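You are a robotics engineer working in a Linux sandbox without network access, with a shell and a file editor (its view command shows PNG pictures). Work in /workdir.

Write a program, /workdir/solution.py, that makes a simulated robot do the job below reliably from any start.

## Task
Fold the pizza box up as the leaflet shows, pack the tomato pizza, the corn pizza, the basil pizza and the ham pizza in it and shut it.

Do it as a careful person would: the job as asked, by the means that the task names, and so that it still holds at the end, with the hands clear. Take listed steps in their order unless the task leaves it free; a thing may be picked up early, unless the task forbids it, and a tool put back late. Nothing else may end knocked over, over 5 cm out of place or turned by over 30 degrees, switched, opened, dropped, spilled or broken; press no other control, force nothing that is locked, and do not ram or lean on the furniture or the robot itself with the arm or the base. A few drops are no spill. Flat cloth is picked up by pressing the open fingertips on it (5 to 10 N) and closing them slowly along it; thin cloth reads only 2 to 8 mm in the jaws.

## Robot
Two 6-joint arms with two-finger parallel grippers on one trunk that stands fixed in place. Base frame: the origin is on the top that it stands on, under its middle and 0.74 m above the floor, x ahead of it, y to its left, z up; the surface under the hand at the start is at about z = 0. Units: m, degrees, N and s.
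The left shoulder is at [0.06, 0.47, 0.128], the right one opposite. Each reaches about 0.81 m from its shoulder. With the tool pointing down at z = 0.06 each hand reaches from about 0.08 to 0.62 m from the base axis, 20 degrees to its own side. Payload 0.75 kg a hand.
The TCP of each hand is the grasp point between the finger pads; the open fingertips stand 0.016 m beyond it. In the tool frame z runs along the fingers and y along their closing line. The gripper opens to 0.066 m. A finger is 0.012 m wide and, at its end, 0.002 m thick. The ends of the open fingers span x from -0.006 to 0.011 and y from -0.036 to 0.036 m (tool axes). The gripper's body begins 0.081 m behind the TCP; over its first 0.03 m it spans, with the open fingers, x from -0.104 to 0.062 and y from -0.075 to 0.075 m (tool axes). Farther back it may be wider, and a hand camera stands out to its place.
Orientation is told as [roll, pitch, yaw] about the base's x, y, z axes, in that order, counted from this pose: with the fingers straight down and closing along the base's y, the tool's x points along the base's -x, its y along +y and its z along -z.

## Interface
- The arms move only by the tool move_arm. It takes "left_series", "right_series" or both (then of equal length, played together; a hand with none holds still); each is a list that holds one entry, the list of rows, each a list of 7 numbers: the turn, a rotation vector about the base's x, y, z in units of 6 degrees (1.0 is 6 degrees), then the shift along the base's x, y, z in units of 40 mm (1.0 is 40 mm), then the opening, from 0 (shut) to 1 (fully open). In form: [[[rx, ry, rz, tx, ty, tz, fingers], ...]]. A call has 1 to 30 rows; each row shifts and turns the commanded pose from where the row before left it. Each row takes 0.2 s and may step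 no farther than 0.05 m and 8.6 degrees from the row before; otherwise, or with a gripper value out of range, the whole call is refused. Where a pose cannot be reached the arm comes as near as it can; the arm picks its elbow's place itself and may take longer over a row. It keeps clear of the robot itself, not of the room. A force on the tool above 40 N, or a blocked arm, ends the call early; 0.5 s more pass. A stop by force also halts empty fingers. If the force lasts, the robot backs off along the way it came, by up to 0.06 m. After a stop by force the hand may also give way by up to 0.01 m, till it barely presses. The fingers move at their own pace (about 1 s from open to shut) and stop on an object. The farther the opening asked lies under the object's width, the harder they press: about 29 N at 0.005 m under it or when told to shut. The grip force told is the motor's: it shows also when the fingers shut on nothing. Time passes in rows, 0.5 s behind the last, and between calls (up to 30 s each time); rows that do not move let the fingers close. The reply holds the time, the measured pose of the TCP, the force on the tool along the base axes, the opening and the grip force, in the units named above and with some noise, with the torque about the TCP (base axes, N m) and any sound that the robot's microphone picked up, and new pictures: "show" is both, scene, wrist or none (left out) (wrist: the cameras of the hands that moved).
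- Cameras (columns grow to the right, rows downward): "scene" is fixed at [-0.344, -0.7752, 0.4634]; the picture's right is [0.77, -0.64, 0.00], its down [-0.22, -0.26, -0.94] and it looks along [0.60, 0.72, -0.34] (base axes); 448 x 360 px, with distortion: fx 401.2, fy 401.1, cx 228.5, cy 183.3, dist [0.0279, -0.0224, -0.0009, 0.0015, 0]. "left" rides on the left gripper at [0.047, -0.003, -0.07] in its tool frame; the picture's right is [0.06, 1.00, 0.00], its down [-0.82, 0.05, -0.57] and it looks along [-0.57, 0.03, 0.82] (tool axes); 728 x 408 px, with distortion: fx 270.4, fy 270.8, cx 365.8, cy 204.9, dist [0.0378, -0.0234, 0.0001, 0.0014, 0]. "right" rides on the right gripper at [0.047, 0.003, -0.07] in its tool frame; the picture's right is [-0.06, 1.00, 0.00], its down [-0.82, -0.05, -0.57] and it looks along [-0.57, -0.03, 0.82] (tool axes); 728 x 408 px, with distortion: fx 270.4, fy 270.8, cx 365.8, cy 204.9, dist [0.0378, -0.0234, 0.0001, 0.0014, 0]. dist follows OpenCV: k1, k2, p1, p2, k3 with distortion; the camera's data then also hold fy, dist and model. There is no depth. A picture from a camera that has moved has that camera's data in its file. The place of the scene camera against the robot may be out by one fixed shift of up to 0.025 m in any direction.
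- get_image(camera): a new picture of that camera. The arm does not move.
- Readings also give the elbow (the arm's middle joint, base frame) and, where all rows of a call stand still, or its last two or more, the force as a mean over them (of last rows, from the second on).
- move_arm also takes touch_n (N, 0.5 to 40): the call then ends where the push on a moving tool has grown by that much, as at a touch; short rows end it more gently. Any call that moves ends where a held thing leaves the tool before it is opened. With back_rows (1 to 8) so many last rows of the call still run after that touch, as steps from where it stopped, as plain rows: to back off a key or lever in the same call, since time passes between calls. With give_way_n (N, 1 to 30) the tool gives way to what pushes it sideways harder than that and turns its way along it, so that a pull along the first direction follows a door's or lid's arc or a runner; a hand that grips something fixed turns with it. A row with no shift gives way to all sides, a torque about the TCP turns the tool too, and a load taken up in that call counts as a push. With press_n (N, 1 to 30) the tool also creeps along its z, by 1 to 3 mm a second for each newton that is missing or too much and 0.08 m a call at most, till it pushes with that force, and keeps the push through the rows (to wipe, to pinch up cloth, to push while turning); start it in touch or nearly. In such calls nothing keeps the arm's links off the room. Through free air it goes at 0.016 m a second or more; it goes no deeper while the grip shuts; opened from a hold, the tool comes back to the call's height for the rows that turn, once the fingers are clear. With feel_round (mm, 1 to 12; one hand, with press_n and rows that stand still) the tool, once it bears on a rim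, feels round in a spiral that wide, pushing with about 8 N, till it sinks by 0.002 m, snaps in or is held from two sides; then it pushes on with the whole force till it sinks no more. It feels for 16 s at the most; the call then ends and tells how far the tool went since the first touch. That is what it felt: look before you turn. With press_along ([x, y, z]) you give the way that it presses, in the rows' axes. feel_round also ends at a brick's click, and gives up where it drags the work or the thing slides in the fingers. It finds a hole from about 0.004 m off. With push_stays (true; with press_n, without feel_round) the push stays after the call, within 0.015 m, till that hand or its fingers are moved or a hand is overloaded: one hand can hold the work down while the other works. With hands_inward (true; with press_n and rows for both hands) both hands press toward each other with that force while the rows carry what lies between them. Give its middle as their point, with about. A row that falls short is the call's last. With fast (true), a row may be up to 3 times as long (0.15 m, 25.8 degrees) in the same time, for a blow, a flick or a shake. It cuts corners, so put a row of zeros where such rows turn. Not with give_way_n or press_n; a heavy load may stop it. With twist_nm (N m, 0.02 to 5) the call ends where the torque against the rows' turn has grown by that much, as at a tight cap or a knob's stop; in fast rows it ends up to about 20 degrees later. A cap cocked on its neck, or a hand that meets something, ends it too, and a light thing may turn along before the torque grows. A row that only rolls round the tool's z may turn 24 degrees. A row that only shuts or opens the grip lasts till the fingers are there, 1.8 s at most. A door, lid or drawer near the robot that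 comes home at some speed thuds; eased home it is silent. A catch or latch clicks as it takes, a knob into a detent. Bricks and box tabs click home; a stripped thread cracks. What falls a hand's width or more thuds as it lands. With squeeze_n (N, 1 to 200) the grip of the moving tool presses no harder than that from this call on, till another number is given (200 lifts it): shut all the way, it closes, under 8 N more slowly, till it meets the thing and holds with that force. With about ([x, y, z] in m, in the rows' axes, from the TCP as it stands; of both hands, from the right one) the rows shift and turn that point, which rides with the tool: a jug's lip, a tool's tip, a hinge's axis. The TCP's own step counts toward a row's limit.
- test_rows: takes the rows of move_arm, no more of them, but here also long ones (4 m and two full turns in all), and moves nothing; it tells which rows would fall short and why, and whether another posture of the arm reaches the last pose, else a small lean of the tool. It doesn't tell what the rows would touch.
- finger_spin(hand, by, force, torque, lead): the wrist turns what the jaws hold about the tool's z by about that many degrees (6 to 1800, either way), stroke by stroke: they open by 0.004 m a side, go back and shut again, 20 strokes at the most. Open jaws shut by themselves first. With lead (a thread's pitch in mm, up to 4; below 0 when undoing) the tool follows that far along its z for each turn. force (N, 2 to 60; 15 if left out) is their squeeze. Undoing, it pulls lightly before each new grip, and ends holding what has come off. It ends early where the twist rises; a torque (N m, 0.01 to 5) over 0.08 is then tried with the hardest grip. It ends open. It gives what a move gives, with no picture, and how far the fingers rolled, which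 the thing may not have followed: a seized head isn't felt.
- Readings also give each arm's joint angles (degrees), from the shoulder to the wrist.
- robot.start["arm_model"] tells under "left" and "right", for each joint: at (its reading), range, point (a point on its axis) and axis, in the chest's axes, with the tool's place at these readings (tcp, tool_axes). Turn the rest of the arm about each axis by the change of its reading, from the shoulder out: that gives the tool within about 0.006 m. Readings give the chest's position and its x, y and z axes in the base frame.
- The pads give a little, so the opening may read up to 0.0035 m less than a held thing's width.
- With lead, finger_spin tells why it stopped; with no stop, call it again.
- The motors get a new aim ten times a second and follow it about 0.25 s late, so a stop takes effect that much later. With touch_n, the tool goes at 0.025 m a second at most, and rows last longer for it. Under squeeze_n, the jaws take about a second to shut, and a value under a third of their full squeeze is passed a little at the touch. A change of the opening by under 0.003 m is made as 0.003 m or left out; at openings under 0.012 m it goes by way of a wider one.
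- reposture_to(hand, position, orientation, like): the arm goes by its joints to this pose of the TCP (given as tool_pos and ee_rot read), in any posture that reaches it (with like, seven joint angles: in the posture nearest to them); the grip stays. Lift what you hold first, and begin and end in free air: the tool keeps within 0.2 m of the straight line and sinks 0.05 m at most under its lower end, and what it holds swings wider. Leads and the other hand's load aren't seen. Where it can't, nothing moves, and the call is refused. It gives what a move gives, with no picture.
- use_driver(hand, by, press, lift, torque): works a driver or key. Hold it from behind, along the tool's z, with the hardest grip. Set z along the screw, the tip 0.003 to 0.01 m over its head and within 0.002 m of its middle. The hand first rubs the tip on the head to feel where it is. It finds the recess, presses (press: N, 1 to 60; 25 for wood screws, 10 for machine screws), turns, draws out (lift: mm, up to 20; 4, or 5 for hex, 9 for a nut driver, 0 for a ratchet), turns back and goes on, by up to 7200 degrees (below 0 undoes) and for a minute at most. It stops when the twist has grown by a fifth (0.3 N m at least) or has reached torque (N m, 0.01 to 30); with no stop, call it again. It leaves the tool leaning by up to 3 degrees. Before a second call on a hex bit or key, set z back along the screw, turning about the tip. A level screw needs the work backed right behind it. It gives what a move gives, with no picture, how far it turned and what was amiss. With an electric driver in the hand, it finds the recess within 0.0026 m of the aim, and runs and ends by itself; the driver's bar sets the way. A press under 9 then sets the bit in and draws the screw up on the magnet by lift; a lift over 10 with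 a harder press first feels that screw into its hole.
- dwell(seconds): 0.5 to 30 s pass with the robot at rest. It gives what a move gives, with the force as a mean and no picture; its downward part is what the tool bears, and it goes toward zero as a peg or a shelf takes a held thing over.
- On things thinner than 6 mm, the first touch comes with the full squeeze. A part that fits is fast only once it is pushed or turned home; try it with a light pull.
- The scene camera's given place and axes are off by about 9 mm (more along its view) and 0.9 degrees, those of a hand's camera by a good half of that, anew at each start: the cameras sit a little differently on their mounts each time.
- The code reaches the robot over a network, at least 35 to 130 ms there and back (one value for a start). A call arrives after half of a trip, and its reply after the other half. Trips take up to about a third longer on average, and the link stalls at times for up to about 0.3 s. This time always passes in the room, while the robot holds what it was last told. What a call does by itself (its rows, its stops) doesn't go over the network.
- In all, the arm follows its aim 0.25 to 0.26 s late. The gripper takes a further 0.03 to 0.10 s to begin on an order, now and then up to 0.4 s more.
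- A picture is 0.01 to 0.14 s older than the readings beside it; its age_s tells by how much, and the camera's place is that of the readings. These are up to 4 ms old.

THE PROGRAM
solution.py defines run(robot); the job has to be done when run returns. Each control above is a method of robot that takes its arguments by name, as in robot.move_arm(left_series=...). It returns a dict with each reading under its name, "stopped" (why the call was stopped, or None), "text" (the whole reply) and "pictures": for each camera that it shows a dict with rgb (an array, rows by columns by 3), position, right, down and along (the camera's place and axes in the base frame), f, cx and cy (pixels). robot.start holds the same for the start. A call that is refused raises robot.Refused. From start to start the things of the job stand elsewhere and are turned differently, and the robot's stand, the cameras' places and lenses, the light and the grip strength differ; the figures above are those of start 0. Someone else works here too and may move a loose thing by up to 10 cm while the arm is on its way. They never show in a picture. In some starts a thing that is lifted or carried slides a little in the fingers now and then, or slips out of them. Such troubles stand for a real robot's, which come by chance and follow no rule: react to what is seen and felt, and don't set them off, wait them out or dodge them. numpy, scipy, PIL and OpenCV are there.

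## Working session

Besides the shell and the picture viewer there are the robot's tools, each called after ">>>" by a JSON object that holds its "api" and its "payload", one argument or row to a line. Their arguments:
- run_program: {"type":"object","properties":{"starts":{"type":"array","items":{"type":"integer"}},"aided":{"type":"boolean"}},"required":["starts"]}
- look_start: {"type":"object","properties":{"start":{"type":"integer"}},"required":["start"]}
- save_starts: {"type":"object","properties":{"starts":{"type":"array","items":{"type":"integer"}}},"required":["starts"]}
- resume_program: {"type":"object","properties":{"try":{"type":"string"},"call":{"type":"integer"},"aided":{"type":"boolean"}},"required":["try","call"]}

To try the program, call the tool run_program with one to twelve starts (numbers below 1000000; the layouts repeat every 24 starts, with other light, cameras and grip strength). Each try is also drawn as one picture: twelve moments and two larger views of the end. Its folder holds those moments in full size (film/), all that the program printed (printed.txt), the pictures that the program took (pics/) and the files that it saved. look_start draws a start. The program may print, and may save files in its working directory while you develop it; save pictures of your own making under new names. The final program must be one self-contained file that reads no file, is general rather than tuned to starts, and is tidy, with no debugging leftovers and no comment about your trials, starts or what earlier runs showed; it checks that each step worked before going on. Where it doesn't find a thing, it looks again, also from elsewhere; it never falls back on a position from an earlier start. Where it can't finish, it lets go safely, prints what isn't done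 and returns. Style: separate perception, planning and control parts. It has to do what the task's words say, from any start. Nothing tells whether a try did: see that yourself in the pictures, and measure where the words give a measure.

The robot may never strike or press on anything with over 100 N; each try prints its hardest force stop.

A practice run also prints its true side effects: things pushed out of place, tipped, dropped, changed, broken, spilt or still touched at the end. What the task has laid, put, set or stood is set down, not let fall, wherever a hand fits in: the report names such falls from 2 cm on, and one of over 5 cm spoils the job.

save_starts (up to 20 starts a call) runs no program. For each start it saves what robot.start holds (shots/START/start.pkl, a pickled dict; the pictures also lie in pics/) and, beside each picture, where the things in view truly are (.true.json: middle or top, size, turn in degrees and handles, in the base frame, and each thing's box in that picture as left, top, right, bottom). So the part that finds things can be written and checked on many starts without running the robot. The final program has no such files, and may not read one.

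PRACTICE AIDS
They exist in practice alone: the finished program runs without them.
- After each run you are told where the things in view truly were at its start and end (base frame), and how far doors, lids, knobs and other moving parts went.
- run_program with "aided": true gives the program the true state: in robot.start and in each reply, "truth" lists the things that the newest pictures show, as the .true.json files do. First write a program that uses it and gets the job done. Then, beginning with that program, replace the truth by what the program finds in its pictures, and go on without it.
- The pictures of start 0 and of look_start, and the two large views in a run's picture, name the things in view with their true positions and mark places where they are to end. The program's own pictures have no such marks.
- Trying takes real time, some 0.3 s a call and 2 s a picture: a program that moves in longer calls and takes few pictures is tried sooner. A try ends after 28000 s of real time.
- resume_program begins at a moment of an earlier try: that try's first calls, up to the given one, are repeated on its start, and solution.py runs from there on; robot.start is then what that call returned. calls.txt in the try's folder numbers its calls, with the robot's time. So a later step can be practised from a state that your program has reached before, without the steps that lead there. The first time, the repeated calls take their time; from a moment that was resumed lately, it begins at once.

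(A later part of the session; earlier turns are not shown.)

```bash
cd /workdir && ls && ls src runs | head -80 && cat dev.py
```

```text
__pycache__
dev.py
exp.py
lib0.py
main.py
mont.py
pics
runs
shots
solution.py
src
start0
tmp
vis0.py
runs:
002_start1
004_start0
005_start0
005_start15
006_start14
006_start3
006_start4
006_start9
007_start21
007_start4
008_start19
009_start19
009_start8
010_start4
011_start4
012_start4
013_start4
014_start4
015_start4
016_start4
017_start4
018_start0
019_start0
020_start0
021_start0
022_start0
023_start0
024_start0
025_start0
026_start0
027_start0
028_start0
029_start0
030_start0
031_start0
032_start0
033_start0
034_start0
035_start0
036_start0

src:
a_geometry.py
a_model.py
b_perception.py
d_control.py
"""development harness (not part of the solution)"""
import pickle,glob,os,sys,time
for _f in sorted(glob.glob('/workdir/src/*.py')): exec(compile(open(_f).read(),_f,'exec'))
np.set_printoptions(suppress=True,linewidth=200,precision=1)
LOG=None
def log(*a):
    global LOG
    LOG=LOG or open('log.txt','a',buffering=1); print(*a,file=LOG)
class Counting:
    def __init__(s,robot,n=0): s.r=robot; s.n=n; s.start=robot.start; s.Refused=robot.Refused; s.truth={}; s.fresh={}; s.see(robot.start)
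    def see(s,r):
        if r.get('pictures'):
            s.fresh={t['name'].replace('pizza box ',''):t for t in r.get('truth') or []}; s.truth.update(s.fresh)
    def __getattr__(s,k):
        def f(**kw):
            r=getattr(s.r,k)(**kw); s.n+=1; s.see(r)
            odd=[l for l in r['text'].split('\n') if not l.startswith(('left_','right_','time','chest','left joints','right joints','taken'))]
            if odd: log('  [call %d]'%s.n,' | '.join(odd)[:300])
            return r
        return f
class X:
    """experiment helper"""
    def __init__(s,robot):
        s.rb=Counting(robot); s.arms=Arms(s.rb); s.w=World(s.arms.hands); s.k=0
    def save(s,name):
        rb,rep=s.rb,s.arms.reply; s.rb=s.arms.robot=s.arms.reply=None; s.n=rb.n; s.tr=rb.truth
        pickle.dump(s,open(f'ck_{name}.pkl','wb')); s.rb=s.arms.robot=rb; s.arms.reply=rep; log('== checkpoint',name,'call',rb.n)
    @staticmethod
    def load(robot,run,name):
        s=pickle.load(open(glob.glob(f'/workdir/runs/{run}_*/ck_{name}.pkl')[0],'rb')); s.rb=s.arms.robot=Counting(robot,s.n); s.rb.truth={**s.tr,**s.rb.truth}; s.k=0; return s
    def P(s,x,y,z): o,A=s.w.frame(); return o+A@np.array([x,y,z])*MM
    def V(s,x,y,z): return s.w.frame()[1]@np.array([x,y,z],float)
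    def inbox(s,p): o,A=s.w.frame(); return (p-o)@A*1000
    def aim(s,p,fingers,cam,w=0,push=(0,0,0)): return Aim(s.P(*p),tool_axes(s.V(*fingers),s.V(*cam)),w*MM,s.V(*push))
    def rep(s,h,tag=''):
        p,R=h.pose(); A=s.w.frame()[1]
        log(tag,'F' if h is s.F else 'L','tip',s.inbox(p),'err',(p-h.aim.position)@A*1000,np.degrees(rotvec(R@h.aim.axes.T))@A,'w',round(h.opening*1000,1),h.grip,'force',h.force@A)
    def nm(s,k):
        a,b=('far','near') if s.w.state[26]%(2*np.pi)<np.pi else ('near','far')
        return k.replace('right',a).replace('left',b).replace(' side',' wall').replace('lid wing','wing')
    def angles(s,T=None): return {s.nm(k):round(t['now']) for k,t in (T or s.rb.fresh).items() if 'now' in t and abs(t['now'])>.6}
    def boxerr(s):
        b=s.rb.fresh.get('pizza box inside'.replace('pizza box ','')) or None; b=s.rb.fresh.get('pizza box')
        return '' if not b else f"box {s.inbox(np.array(b['centre']))-[0,0,1.5]} {(b['yaw']+90-np.degrees(s.w.state[26])+180)%360-180:.1f} tilt {b['tilt']}"
    def show(s,pic,name,tag,view=None):
        im=np.ascontiguousarray(pic['rgb'][...,::-1]).copy()
        if view is not None:
            for p in box_edges(view,s.w.frame(),s.w.state[27:])[2]: cv2.circle(im,tuple(np.round(p).astype(int)),1,(0,0,255),-1)
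        if name!='scene': im=im[::-1,::-1].copy()
        cv2.putText(im,f'{s.k} {tag}',(5,20),0,.6,(0,255,255),2); cv2.imwrite(f's{s.k:02d}.png',im); s.k+=1
    def snap(s,h,tag=''):
        name=h if isinstance(h,str) else h.name; pic=s.arms.picture(name); s.show(pic,name,tag); log('   snap',s.k-1,tag,s.angles(),s.boxerr()); return pic
    def truthbox(s):
        b=s.rb.truth['pizza box']; s.w.state[24:27]=[*b['centre'][:2],np.radians(b['yaw']+90)]
    def look(s,h,tag='look',**k):
        pic=s.arms.picture(h.name); pickle.dump((s.w,h,pic,s.angles(),k),open(f'look{s.k:02d}.pkl','wb')); t=time.time(); r=s.w.observe(h,pic,**k); t=time.time()-t
        for g in s.arms.hands.values(): g.aim=g.aim.but(position=g.model.tip(g.aim_q)[0],axes=g.model.tip(g.aim_q)[1])
        s.show(pic,h.name,tag,s.w.view(h,pic)); T=s.angles()
        log('   look',s.k-1,tag,r and f'{r[0].sum()}/{r[1].sum()}',s.w.state[24:26]*1000,round(np.degrees(s.w.state[26])-90,1),s.boxerr(),{n:(round(s.w.angle(n)),T.get(n)) for n in Box.NAMES if abs(s.w.angle(n))>1 or n in T}); return r
    def sync(s,h,tag='sync'):
        name=h if isinstance(h,str) else h.name; pic=s.arms.picture(name); before=pickle.dumps((s.w,h,pic)); w=s.w; e=s.boxerr(); T=s.rb.fresh
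        b=T.get('pizza box')
        if b: w.state[24:27]=[*b['centre'][:2],w.state[26]+np.radians((b['yaw']+90-np.degrees(w.state[26])+180)%360-180)]
        for k,t in T.items():
            if 'now' in t:
                if s.nm(k) in Box.NAMES: w.expect(s.nm(k),t['now'],1)
                else: log('??',k)
        if name!='scene': pickle.dump((before,w.state.copy(),[s.nm(k) for k in T]),open(f'sync{s.k:02d}.pkl','wb'))
        s.show(pic,name,tag,None if name=='scene' else w.view(h,pic)); log('   sync',s.k-1,tag,s.angles(),e)
    def setup(s):
        s.truthbox(); s.w.loosen(.002,.6); m=np.sign(np.sin(s.w.state[26])); H=s.arms.hands; s.m=m
        s.L,s.F=(H['left'],H['right']) if m>0 else (H['right'],H['left'])
        for h in (s.L,s.F):
            sg=1 if h.name=='left' else -1; R=from_rpy([0,20,-65*sg]); s.arms.restart(h,[0.2,0.26*sg,0.2],R); shots=[]
            for w in (.033,.066):
                s.arms.go(h,h.aim.but(opening=w)); s.arms.go(h,h.aim); pic=s.arms.picture(h.name); v=View(pic); p,R=h.pose()
                shots.append((v.at((v.position-p)@R,R.T@v.axes) if not shots else v.at(shots[0][0].position,shots[0][0].axes),h.opening))
            h.mount,q=fit_mount(shots); log('mount',h.mount[0]*1000,q)
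        for h,sg in ((s.L,1),(s.F,-1)):
            h.home=h.aim
            for k,(p,f,c) in enumerate((((0,130,170),(0,.25,-1),(0,1,0)),((-10,100,120),(.1,0,-1),(-1,1,0)),((10,100,110),(-.2,0,-1),(1,.6,0)))):
                s.arms.go(h,s.aim((p[0],p[1]*sg,p[2]),(f[0],f[1]*sg,f[2]),(c[0],c[1]*sg,0),66)); s.look(h,reach=30 if k==0 else 15)
            s.arms.go(h,h.home)
        log(np.degrees(s.w.state[[0,1,2,3,4,5,12,13,14,15,16,17]]))
class Mock:
    """kinematic stand-in for the robot: checks reach only"""
    class Refused(Exception): pass
    def __init__(s): s.start={}
def mock(run,name):
    x=X.load(Mock(),run,name); A=x.arms; x.qs={h.name:[] for h in A.hands.values()}
    def move(ways,step=.03,degrees=6.5,**o):
        for h,aims in ways.items():
            for a in spaced(h.aim,aims,step,degrees):
                try: h.commit(h.rows([a])[1])
                except Unfinished: print('UNREACHED',h.name,x.inbox(a.position),np.degrees(h.aim_q)); raise
                h.q=h.aim_q; h.opening=a.opening; x.qs[h.name].append(np.degrees(h.q))
    A.move=move; x.sync=lambda h,tag='': print('  at',tag,h.name,np.degrees(h.q)); x.rb=type('R',(),{'dwell':lambda s,**k:0})()
    global log; log=lambda *a:0
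    return x
```

```bash
cd /workdir && cat exp.py && cat solution.py
```

```text
"""experimental steps (not part of the solution)"""
from dev import *
def follow(x,h,before):
    p0,R0=before; p1,R1=h.pose(); w=x.w; dy=rotvec(R1@R0.T)[2]; w.state[24:26]=(p1+rot(UP*dy)@(np.r_[w.state[24:26],0]-p0))[:2]; w.state[26]+=dy; w.loosen(.004,2)
def drag(x,h,shift):
    A=x.arms; a=x.aim((0,20,3),(0,0,-1),(0,1,0),66); A.go(h,a.shifted(UP*.06),a.shifted(UP*.01)); A.go(h,a,a.but(push=-7*UP),step=.006)
    before=h.pose(); b=a.shifted(shift); A.go(h,b.but(push=-7*UP),b,step=.008); follow(x,h,before)
    A.go(h,b.shifted(UP*.015),step=.008); A.go(h,b.shifted(UP*.07))
def carry(x,h,target,s=1):
    A=x.arms; w=x.w; old=w.state[24:27].copy(); n='far wall' if s>0 else 'near wall'
    at=lambda z,wd: x.aim((s*87,20,z),(0,0,-1),(0,1,0),wd)
    A.go(h,at(75,50),at(20,50)); A.go(h,at(20,0),squeeze_n=200); A.go(h,at(20,0)); x.rep(h,'grip'); before=h.pose()
    a=at(24,0); w.state[24:27]=target; b,c,d=at(24,0),at(20,0),at(75,50); w.state[24:27]=old
    A.go(h,a,b,c,step=.01,degrees=3); x.rep(h,'moved'); follow(x,h,before); A.go(h,c.but(opening=.05),d)
def stroke(x,h,name,edge,cam,along=0,top=46,d=None,end=None,press=18,hold=8,verbose=False,rate=3,pull=6,sq=13,clear=0,over=4,high=0,beta=150):
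    A=x.arms; _,mid,out,_=Box.PANELS[name]; u=x.V(*out,0); o=x.P(*mid,3)+x.V(*cam)*along*MM; e=on_panel(x,edge[0],(*edge[1],1.5))-o+1.5*MM*UP; R=np.hypot(e@u,e[2])*1000; th=np.arctan2(e[2],e@u)
    d=d or min(32,61-R*np.cos(th))
    def at(roll,w,under=0,press=press,pull=0):
        r=np.radians(roll); c=u*np.cos(r)+UP*np.sin(r); ax=tool_axes(u*np.sin(r)-UP*np.cos(r),x.V(*cam))
        return Aim(o-u*d*MM+c*w/2*MM,ax,max(0,w-under)*MM,-press*UP-pull*u,-w/2*MM*np.sign(ax[:,1]@c))
    def rep(t):
        p,Rr=h.pose(); s=Rr[:,1]*np.sign(Rr[:,1]@u)*h.opening/2; f=lambda q: np.array([(q-o)@u,(q-o)@x.V(*cam),q[2]])*1000
        log('  ',t,'in',f(p-s),'out',f(p+s),'w',round(h.opening*1000,1),h.grip,'F',round(h.force@u),h.force[2],'yaw',round(np.degrees(rotvec(Rr@h.aim.axes.T))[2],1))
    flat=th<.1; r0=-3 if flat else -1; a=at(r0,66,press=0)
    w=d+R*np.cos(th); b=a.shifted(u*clear*MM); A.go(h,b.shifted(UP*(.025+high*MM+R*MM*np.sin(th))),b.shifted(UP*.008)); A.settle(h); clear and A.go(h,a.shifted(UP*.006),step=.004); A.go(h,at(r0,66,press=2),step=.004)
    h.bias*=0
    if flat and over: w-=over; A.go(h,at(r0,w,press=2),at(r0,w,press=2),squeeze_n=9)
    A.go(h,at(r0,w if flat and over else 66),at(r0,w-1,7,pull=pull*flat),at(r0,w-1,7,pull=pull*flat),squeeze_n=sq if flat else 9)
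    if verbose: rep('sq')
    rise=R*np.sin(th); roll=r0
    span=lambda r: d*np.cos(np.radians(r))+np.sqrt(max(0,R*R-(rise+d*np.sin(np.radians(r)))**2))
    be=np.radians(beta); end=(d*np.sin(be)+1.5*np.cos(be)+1.5)/np.sin(be-np.radians(top))
    if flat:
        A.go(h,at(-2,w-1,7,pull=pull),at(-.5,w-1,7,pull=pull),at(20,w-2,7,pull=pull),degrees=rate); rep(20); A.go(h,at(top,w-4,7),degrees=rate)
    else:
        for nxt in [*range(12,top-5,12),top]:
            w=max(end,h.opening*1000+max(-6,span(nxt)-span(roll))); A.go(h,at(nxt,w,min(7,w-end)),degrees=3); roll=nxt
            if verbose: rep(nxt)
        for k in range(8):
            w=h.opening*1000
            if w<end+1 or (k and w>last-.7): break
            last=w; v=max(end,w-2); A.go(h,at(top,v,min(7,v-end)),squeeze_n=13)
    rep(f'top d={d:.0f} end={end:.1f}'); x.rb.dwell(seconds=hold); x.sync(h,'top')
    a=at(top,66,press=0); A.go(h,at(top,h.opening*1000+4,press=10),at(top,66,press=6),a,a.shifted(-a.axes[:,2]*.05+UP*.01),a.shifted(-a.axes[:,2]*.06+UP*(.05+high*MM)))
def hold(x,h,p=(0,30),lean=(0,.5),cam=(0,1,0),press=15):
    a=x.aim((*p,3),(-lean[0],-lean[1],-1),cam,66); x.arms.go(h,a.shifted(UP*.08),a.shifted(UP*.01)); x.arms.go(h,a,a.but(push=-press*UP),step=.005)
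def unhold(x,h):
    a=h.aim.but(push=(0,0,0)); x.arms.go(h,a,a.shifted(UP*.09))
def on_panel(x,name,flat,angles={}):
    ang=x.w.state[27:].copy()
    for n,v in angles.items(): ang[Box.NAMES.index(n)]=np.radians(v)
    return carried(panel_poses(ang,x.w.frame()),[Box.NAMES.index(name)],np.array([flat],float)*MM)[0]
def panel(x,name,angles={}):
    ang=x.w.state[27:].copy()
    for n,v in angles.items(): ang[Box.NAMES.index(n)]=np.radians(v)
    M,t=panel_poses(ang,x.w.frame()); k=Box.NAMES.index(name); return M[k],t[k]
def ear(x,h,s,end,top,r=38,depth=22,hold=8,wall=86):
    A=x.arms; side='far' if s>0 else 'near'; n=f'{side} {end} ear'; e=-1 if end=='front' else 1; wn=f'{side} wall'
    def at(a,w,up=0,tilt=wall):
        M,t=panel(x,n,{n:a,wn:tilt}); ax=tool_axes(panel(x,n,{n:a,wn:wall})[0]@[-s,0,0],M@[0,e,0])
        return Aim(M@np.array([s*(134.5-depth),e*(88+r),1.5])*MM+t+UP*up*MM,ax,w*MM)
    a0=x.w.angle(n); w0=x.w.angle(wn)
    A.go(h,at(a0,30,70,w0),at(a0,30,35,w0)); A.go(h,at(a0,30,0,w0),at(a0,5),step=.01); x.rep(h,'start')
    A.go(h,*[at(a,5) for a in np.arange(a0,top,6)],at(top,5)); x.rep(h,'end'); x.rb.dwell(seconds=hold); x.sync(h,'ear')
    rest=.67*(top-12); A.go(h,at(top,14),*[at(a,14) for a in np.arange(top,rest,-6)],at(rest,14),at(rest,30)); A.go(h,at(rest,30,70))
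def renew(x,h):
    x.arms.restart(h,*h.model.chain(h.q)[:2]); h.bias*=0
def rollover(x,h,cam=(-1,0,0),verbose=True):
    A=x.arms; rad=np.radians
    def at(O,lam,w,push=(0,0,0)):
        c=np.array([np.cos(rad(lam)),np.sin(rad(lam))]); m=np.array(O)+c*w/2
        return x.aim((0,*m),(0,c[1],-c[0]),cam,w,push)
    def raised(t,lam=40):
        t=rad(t); d=np.array([-np.cos(t),np.sin(t)]); n=np.array([-np.sin(t),-np.cos(t)]); H=np.array([-91.5,1.5])
        O=H+40*d+1.5*n; corner=H+58.5*d+1.5*n; c=np.array([np.cos(rad(lam)),np.sin(rad(lam))])
        return at(O+c*min(0,(corner-O)@c),lam,66)
    def rolled(psi,rho=40):
        phi=np.interp(psi,[45,70,90],[0,45,90]); p=rad(psi); lam=np.interp(psi,[-20,45,90],[42,25,0]); t=np.interp(psi,[-20,40,80],[80,82,90])
        h2=np.array([-91.5,1.5])+50*np.array([-np.cos(rad(t)),np.sin(rad(t))])+7*np.array([-np.cos(rad(t+phi)),np.sin(rad(t+phi))])
        I=h2+rho*np.array([np.cos(p),-np.sin(p)])+1.5*np.array([np.sin(p),np.cos(p)])
        n=np.array([np.sin(rad(t)),np.cos(rad(t))]); c=np.array([np.cos(rad(lam)),np.sin(rad(lam))]); w=((I-[-91.5,1.5])@n+1.5)/(c@n)+np.interp(psi,[0,40,70],[3,2,0])
        return at(I-c*w,lam,w,(0,0,-np.interp(psi,[-20,0,50,90],[0,2.5,3,1])))
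    t0=x.w.angle('front wall'); a=raised(t0); back=-a.axes[:,2]; out=x.V(0,-1,0)
    low=a.shifted(out*.006); low=low.shifted(low.axes[:,2]*0)
    A.go(h,low.shifted(back*.09)); A.go(h,low.shifted(back*.02),low,step=.012)
    A.go(h,*[raised(t) for t in np.arange(t0,82,4)],raised(82),step=.006); x.rep(h,'up')
    if verbose: x.sync(h,'up')
    for lo,hi in ((-20,10),(10,34),(34,61),(60,90)):
        A.go(h,*[rolled(p) for p in np.arange(lo,hi+.1,3)],squeeze_n=200); x.rep(h,hi)
        if verbose: x.sync(h,str(hi))
    A.go(h,h.aim.but(opening=0)); A.go(h,h.aim); x.rep(h,'pinch'); x.sync(h,'pinch')
    A.go(h,h.aim.but(opening=.03)); x.sync(h,'open')
import sys; sys.path.insert(0,'/workdir')
from exp import *
def run(robot):
    x=X.load(robot,'027','nea'); A=x.arms; F,L=x.F,x.L
    see=lambda s=0: (A.go(L,x.aim((s*50,90,110),(0,0,-1),(0,1,0),66)),x.sync(L))
    for s,n in ((1,'far wall'),(-1,'near wall')):
        stroke(x,L,n,(n,(s*136.5,0)),(0,1,0),20,top=42,beta=152,hold=10); see(s)
    x.save('walls')
    hold(x,L,(0,60),(0,.6))
    seeF=lambda: (A.go(F,x.aim((10,-110,110),(0,.1,-1),(0,-1,0),66)),x.sync(F))
    seeF()
    ear(x,F,1,'front',150,wall=88)
    ear(x,F,-1,'front',150,wall=88); seeF(); x.rep(L)
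    unhold(x,L); A.go(F,F.home); x.save('ears')
    see=lambda: (A.go(L,x.aim((0,-110,140),(0,-.1,-1),(-1,0,0),66)),x.sync(L))
    for k in range(5):
        stroke(x,L,'wall top',('inner wall',(0,-198)),(-1,0,0),0,top=45,beta=135); see()
        if x.w.angle('wall top')+x.w.angle('inner wall')>65: break
    else: return
    x.save('curl')
    stroke(x,L,'front wall',('wall top',(0,-150)),(-1,0,0),0,top=45,d=4.5,clear=8,over=0,high=50,pull=3); see()
    if x.w.angle('front wall')<12: return
    hold(x,L,(0,50),(0,.6)); x.save('front')
    rollover(x,F); x.sync('scene')
```

```bash
cd /workdir && cat src/a_geometry.py src/a_model.py src/d_control.py
```

```text
import re

import cv2
import numpy as np
from scipy.optimize import least_squares

MM = 0.001
UP = np.array([0.0, 0.0, 1.0])


# =============================================================== geometry and arm model

def unit(v):
    v = np.asarray(v, float)
    return v / np.linalg.norm(v, axis=-1, keepdims=True)


def rot(vec):
    """Rotation matrix of a rotation vector."""
    return cv2.Rodrigues(np.asarray(vec, float))[0]


def rotvec(mat):
    """Rotation vector of a rotation matrix, exact for small angles too."""
    v = np.array([mat[2, 1] - mat[1, 2], mat[0, 2] - mat[2, 0], mat[1, 0] - mat[0, 1]]) / 2
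    sine, cosine = np.linalg.norm(v), (np.trace(mat) - 1) / 2
    if sine < 1e-6:
        return v if cosine > 0 else cv2.Rodrigues(mat)[0].ravel()
    return v * np.arctan2(sine, cosine) / sine


def turn(axis, degrees):
    return rot(unit(axis) * np.radians(degrees))


def nearest_rotation(mat):
    u, _, vt = np.linalg.svd(np.asarray(mat, float))
    return u @ vt


def from_rpy(rpy):
    """Tool axes (as columns) of a roll, pitch, yaw reading."""
    return (turn(UP, rpy[2]) @ turn([0, 1, 0], rpy[1]) @ turn([1, 0, 0], rpy[0])
            @ np.diag([-1.0, 1.0, -1.0]))


def to_rpy(axes):
    m = axes @ np.diag([-1.0, 1.0, -1.0])
    return np.degrees([np.arctan2(m[2, 1], m[2, 2]), -np.arcsin(m[2, 0]), np.arctan2(m[1, 0], m[0, 0])])


def tool_axes(fingers, camera_side):
    """Tool axes with the fingers along one direction and the camera toward another."""
    z = unit(fingers)
    x = unit(np.asarray(camera_side, float) - z * np.dot(camera_side, z))
    return np.column_stack([x, np.cross(z, x), z])


class Unfinished(Exception):
    """A step that cannot be completed."""


class ArmModel:
    """Kinematics of one arm, with the corrections that the pictures have shown."""

    JOINTS = [0, 1, 3, 4, 5, 6]
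    TIP = np.array([4.0, 0.0, 16.0]) * MM       # middle of the fingertips from the TCP, tool axes
    LINK_MASS = np.array([0.8, 0.32, 0.41, 0.11, 0.65])

    def __init__(self, model, chest):
        self.zero = np.radians(model["at"])[self.JOINTS]
        self.limits = np.radians(model["range"])[self.JOINTS]
        self.points = np.array(model["point"])[self.JOINTS] + chest
        self.axes = unit(np.array(model["axis"])[self.JOINTS])
        self.tcp = np.array(model["tcp"]) + chest
        self.tcp_axes = nearest_rotation(np.array(model["tool_axes"]).T)
        self.shoulder = self.points[1]
        self.correction = np.zeros(12)          # joint offsets, tip shift, tip turn

    def chain(self, q):
        """TCP, tool axes, joint axes and joint points as the motors would read them."""
        m, t, axes, points = np.eye(3), np.zeros(3), [], []
        for axis, point, angle in zip(self.axes, self.points, q - self.zero):
            axes.append(m @ axis)
            points.append(m @ point + t)
            step = rot(axis * angle)
            t = t + m @ (point - step @ point)
            m = m @ step
        return m @ self.tcp + t, m @ self.tcp_axes, np.array(axes), np.array(points)

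    def solve(self, position, axes, q):
        """Joint angles near q for a TCP pose, and whether they reach it."""
        q = np.array(q, float)
        for _ in range(40):
            p, m, ax, pt = self.chain(q)
            miss = np.r_[position - p, 0.2 * rotvec(axes @ m.T)]
            if np.abs(miss).max() < 1e-5:
                return q, True
            jac = np.r_[np.cross(ax, p - pt).T, 0.2 * ax.T]
            step = np.linalg.solve(jac.T @ jac + 1e-6 * np.eye(6), jac.T @ miss)
            step *= min(1.0, 0.4 / np.abs(step).max())
            q = np.clip(q + step, self.limits[:, 0] + 0.04, self.limits[:, 1] - 0.04)
        return q, False

    def tip(self, q, correction=None):
        """True pose of the fingertips' middle at the joint readings q."""
        c = self.correction if correction is None else correction
        p, m, _, _ = self.chain(q + c[:6])
        return p + m @ (self.TIP + c[6:9]), m @ rot(c[9:])

    def reach(self, position, axes, q):
        """Joint readings at which the fingertips truly have this pose."""
        c = self.correction
        m = axes @ rot(-c[9:])
        q, ok = self.solve(position - m @ (self.TIP + c[6:9]), m, q + c[:6])
        return q - c[:6], ok

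    def weight_torque(self, q):
        p, m, ax, pt = self.chain(q)
        centres = np.vstack([(pt[1:4] + pt[2:5]) / 2, pt[5], p - 0.11 * m[:, 2] - 0.01 * m[:, 0]])
        torque = np.zeros(6)
        for j in range(1, 6):
            lever = self.LINK_MASS[j - 1:] @ (centres[j - 1:] - pt[j])
            torque[j] = np.cross(lever, -9.81 * UP) @ ax[j]
        return torque

    def force_torque(self, q, force, lever):
        """Joint torques that make a point, lever along the closing line, push with this force."""
        p, m, ax, pt = self.chain(q)
        return np.cross(ax, p + m @ (self.TIP + [0, lever, 0]) - pt) @ force


# =============================================================== the box's model

def box_panels():
    """name: (parent, crease's middle, outward direction, convex outline) of the flat blank, in mm.

    The box's frame has x away from the robot's mast, y toward the lid and z up."""
    both = lambda half: half + [(-x, y) for x, y in half[::-1]]
    panels = {
        "base": (None, (0, 0), (1, 0), both([(86.5, -91.5), (86.5, 91.5)])),
        "front wall": ("base", (0, -91.5), (0, -1), both([(87, -141.5), (87, -91.5)])),
        "wall top": ("front wall", (0, -141.5), (0, -1), both([(84, -148.5), (84, -141.5)])),
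        "inner wall": ("wall top", (0, -148.5), (0, -1), both([(81, -198), (84, -148.5)])),
        "back wall": ("base", (0, 91.5), (0, 1), both([(87, 91.5), (87, 141.5)])),
        "lid": ("back wall", (0, 141.5), (0, 1), both([(82, 141.5), (82, 314.7)])),
        "lid flap": ("lid", (0, 314.7), (0, 1), both([(77.5, 314.7), (65.5, 356.5)])),
    }
    for side, s in (("near", -1), ("far", 1)):
        mirrored = lambda outline: [(s * x, y) for x, y in outline]
        panels[f"{side} wall"] = ("base", (s * 86.5, 0), (s, 0),
                                  mirrored([(86.5, -88), (136.5, -88), (136.5, 88), (86.5, 88)]))
        panels[f"{side} front ear"] = (f"{side} wall", (s * 112, -88), (0, -1), mirrored(
            [(89.5, -88), (89.5, -149), (124.5, -149), (134.5, -129), (134.5, -88)]))
        panels[f"{side} back ear"] = (f"{side} wall", (s * 112, 88), (0, 1), mirrored(
            [(89.5, 88), (134.5, 88), (134.5, 125), (125, 144.5), (89.5, 144.5)]))
        panels[f"{side} wing"] = ("lid", (s * 82, 230), (s, 0), mirrored(
            [(82, 146), (96, 152), (110, 166), (123.7, 192), (123.7, 292), (82, 308)]))
    return panels


def edge_samples(panels, card):
    """Points on both faces' outlines of all panels: panel number, flat place and direction."""
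    samples = []
    for number, (_, _, _, outline) in enumerate(panels.values()):
        corners = np.array(outline, float) * MM
        for a, b in zip(corners, np.roll(corners, -1, 0)):
            length = np.linalg.norm(b - a)
            for s in np.arange(3 * MM, length - 2 * MM, 4 * MM):
                point = a + (b - a) * s / length
                on_tab = point[1] < -197 * MM and 28 * MM < abs(point[0]) < 67 * MM
                samples += [(number, [*point, z], [*unit(b - a), 0]) for z in (0, card) if not on_tab]
    return [np.array(column) for column in zip(*samples)]


class Box:
    """The blank as the leaflet draws it."""

    CARD = 3 * MM
    PANELS = box_panels()
    NAMES = list(PANELS)
    EDGE_PANEL, EDGE_POINT, EDGE_ALONG = edge_samples(PANELS, CARD)


def box_frame(place):
    """Origin and axes of the box from its middle and the heading of its lid."""
    x, y, heading = place
    toward_lid = np.array([np.cos(heading), np.sin(heading), 0.0])
    across = np.cross(toward_lid, UP)
    return np.array([x, y, 0.0]), np.column_stack([across * np.sign(across[0]), toward_lid, UP])


def panel_poses(angles, frame):
    """For each panel the matrix and shift that take its flat points to the base frame."""
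    mats, shifts = [], []
    for (parent, middle, outward, _), angle in zip(Box.PANELS.values(), angles):
        if parent is None:
            shift, mat = frame
        else:
            k = Box.NAMES.index(parent)
            hinge = np.array([middle[0] * MM, middle[1] * MM, Box.CARD / 2])
            fold = rot(np.array([outward[1], -outward[0], 0]) * angle)
            mat, shift = mats[k] @ fold, shifts[k] + mats[k] @ (hinge - fold @ hinge)
        mats.append(mat)
        shifts.append(shift)
    return np.array(mats), np.array(shifts)


def carried(poses, panel, flat):
    return np.einsum("nij,nj->ni", poses[0][panel], flat) + poses[1][panel]


def borne_by(name):
    """Marks the panel of this name and those that hang on it."""
    marks = np.zeros(len(Box.NAMES), bool)
    for k, (panel, (parent, *_)) in enumerate(Box.PANELS.items()):
        marks[k] = panel == name or (parent is not None and marks[Box.NAMES.index(parent)])
    return marks


def box_covers(poses, eye, points, which=None):
    """Whether the rays from the eye through the points meet the card (of the marked panels)."""
    covered = np.zeros(len(points), bool)
    for k, (mat, shift, (_, _, _, outline)) in enumerate(zip(*poses, Box.PANELS.values())):
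        if which is not None and not which[k]:
            continue
        start, rays = (eye - shift) @ mat, (points - eye) @ mat
        corners = np.array(outline) * MM
        inward = (np.roll(corners, -1, 0) - corners)[:, ::-1] * [-1, 1]
        inward *= np.sign(((corners.mean(0) - corners) * inward).sum(1))[:, None]
        for z in np.linspace(0, Box.CARD, 3):
            far = (z - start[2]) / (rays[:, 2] + 1e-12)
            hit = start[:2] + rays[:, :2] * far[:, None]
            covered |= (far > 0) & (hit @ inward.T >= (corners * inward).sum(1)).all(1)
    return covered


# =============================================================== control

class Aim:
    """A place for the fingertips: pose, opening, and a push that acts lever along the closing line."""

    def __init__(self, position, axes, opening, push=(0, 0, 0), lever=0.0):
        self.position = np.array(position, float)
        self.axes = axes
        self.opening = opening
        self.push = np.array(push, float)
        self.lever = lever

    def but(self, **changes):
        return Aim(**{**vars(self), **changes})

    def shifted(self, shift):
        return self.but(position=self.position + shift)

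    def toward(self, other, share):
        mix = lambda a, b: a + (b - a) * share
        return Aim(mix(self.position, other.position), rot(rotvec(other.axes @ self.axes.T) * share) @ self.axes,
                   mix(self.opening, other.opening), mix(self.push, other.push), mix(self.lever, other.lever))


class Hand:
    """One arm: its readings, its commanded pose, and the feed-forward for its soft joints."""

    FULL = 0.066
    PLAY = np.radians([0.37, 0.6, 0.5, 0.13, 0.13, 0.28])       # lag that friction causes
    SAG = np.radians([0.0, 0.16, 0.14, 2.5, 0.7, 0.0])          # per N m of the arm's weight
    STIFFNESS = np.array([100.0, 265.0, 227.0, 20.0, 37.0, 10.4])

    def __init__(self, name, start):
        self.name = name
        self.model = ArmModel(start["arm_model"][name], np.array(start["chest position"]))
        self.mount = None
        self.bias = np.zeros(6)
        self.lean = np.zeros(6)
        self.read(start)
        self.commanded = self.model.chain(self.q)[:2]
        self.accept_pose()

    def read(self, reply):
        get = lambda key: np.array(reply[f"{self.name}_{key}"], float)
        coarse = np.radians(get("joint angles"))[ArmModel.JOINTS]
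        self.q, ok = self.model.solve(get("tool_pos"), from_rpy(get("ee_rot")), coarse)
        if not ok or np.abs(self.q - coarse).max() > 0.01:
            self.q = coarse
        self.opening = float(get("gripper_width"))
        self.force = get("wrist_force")
        self.grip = float(get("finger_force"))

    def pose(self):
        return self.model.tip(self.q)

    def accept_pose(self):
        """Takes the place where the hand stands as its aim."""
        self.aim = Aim(*self.pose(), self.opening)
        self.aim_q = self.q.copy()

    def halted(self):
        """After a stop the robot holds the hand where it stands."""
        self.commanded = self.model.chain(self.q - self.SAG * self.model.weight_torque(self.q))[:2]

    def strain(self, q, aim):
        """How far the joints' command must lie ahead for the aim's push."""
        return self.model.force_torque(q, aim.push, aim.lever) / self.STIFFNESS

    def rows(self, aims):
        """Rows of move_arm for a series of close aims; advances the commanded pose."""
        rows, q, lean, (position, axes) = [], self.aim_q, self.lean, self.commanded
        strain = self.strain(q, self.aim)
        for aim in aims:
            new_q, ok = self.model.reach(aim.position, aim.axes, q)
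            if not ok:
                raise Unfinished(f"the {self.name} hand cannot reach {aim.position.round(3)}")
            new_strain = self.strain(new_q, aim)
            lean = np.clip(lean + (new_q - q + 0.3 * (new_strain - strain)) / np.radians(0.15), -1, 1)
            q, strain = new_q, new_strain
            ahead = self.PLAY * lean - self.SAG * self.model.weight_torque(q) + self.bias + strain
            p, m, _, _ = self.model.chain(q + ahead)
            spin, shift = np.degrees(rotvec(m @ axes.T)), p - position
            spin *= min(1.0, 8.5 / (np.linalg.norm(spin) + 1e-9))
            shift *= min(1.0, 0.049 / (np.linalg.norm(shift) + 1e-9))
            position, axes = position + shift, rot(np.radians(spin)) @ axes
            rows.append([*map(float, spin / 6), *map(float, shift / 0.04),
                         float(np.clip(aim.opening / self.FULL, 0, 1))])
        return rows, (aims[-1], q, lean, (position, axes))

    def commit(self, state):
        self.aim, self.aim_q, self.lean, self.commanded = state


def spaced(start, aims, step, degrees):
    """The way through the aims, cut into rows no longer than step and degrees."""
    series = []
    for aim in aims:
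        far = max(np.linalg.norm(aim.position - start.position) / step,
                  np.degrees(np.linalg.norm(rotvec(aim.axes @ start.axes.T))) / degrees,
                  abs(aim.opening - start.opening) / 0.015,
                  np.linalg.norm(aim.push - start.push) / 3)
        count = max(1, int(np.ceil(far - 1e-6)))
        series += [start.toward(aim, (k + 1) / count) for k in range(count)]
        start = aim
    return series


class Arms:
    """Moves the hands and takes their pictures."""

    def __init__(self, robot):
        self.robot = robot
        self.hands = {name: Hand(name, robot.start) for name in ("left", "right")}
        self.reply = robot.start

    def note(self, reply):
        self.reply = reply
        for hand in self.hands.values():
            hand.read(reply)

    def restart(self, hand, position, axes):
        """Sends a hand to a TCP pose in free air, which makes its commanded pose known."""
        self.note(self.robot.reposture_to(hand=hand.name, position=[float(v) for v in position],
                                          orientation=[float(v) for v in to_rpy(axes)]))
        hand.commanded = (np.array(position, float), axes)
        hand.accept_pose()

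    def move(self, ways, step=0.03, degrees=6.5, **options):
        """Takes each hand of {hand: [aims]} through its aims, the hands together."""
        series = {hand: spaced(hand.aim, aims, step, degrees) for hand, aims in ways.items()}
        count, first = max(map(len, series.values())), 0
        while first < count:
            parts = {hand: (aims + aims[-1:] * count)[first:min(first + 30, count)] for hand, aims in series.items()}
            rows = {f"{hand.name}_series": [hand.rows(aims)[0]] for hand, aims in parts.items()}
            self.note(self.robot.move_arm(**rows, **options))
            stopped = self.reply["stopped"] or ""
            row = re.search(r"row (\d+)", stopped)
            done = int(row[1]) if row else 30
            for hand, aims in parts.items():
                hand.commit(hand.rows(aims[:max(done, 1)])[1])
            for hand in self.hands.values() if stopped else ():
                hand.halted()
                series.setdefault(hand, [hand.aim])
            if stopped and "left the tool" not in stopped:
                raise Unfinished(stopped)
            first += max(done - bool(stopped), 1)

    def go(self, hand, *aims, **options):
        self.move({hand: list(aims)}, **options)

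    def settle(self, hand, within=1.5 * MM, tries=3):
        """Corrects a hand in free air by its readings."""
        for _ in range(tries):
            if np.linalg.norm(hand.pose()[0] - hand.aim.position) < within:
                break
            hand.bias += np.clip(hand.aim_q - hand.q, -0.015, 0.015)
            self.go(hand, hand.aim)

    def picture(self, name):
        return self.robot.get_image(camera=name)["pictures"][name]
```

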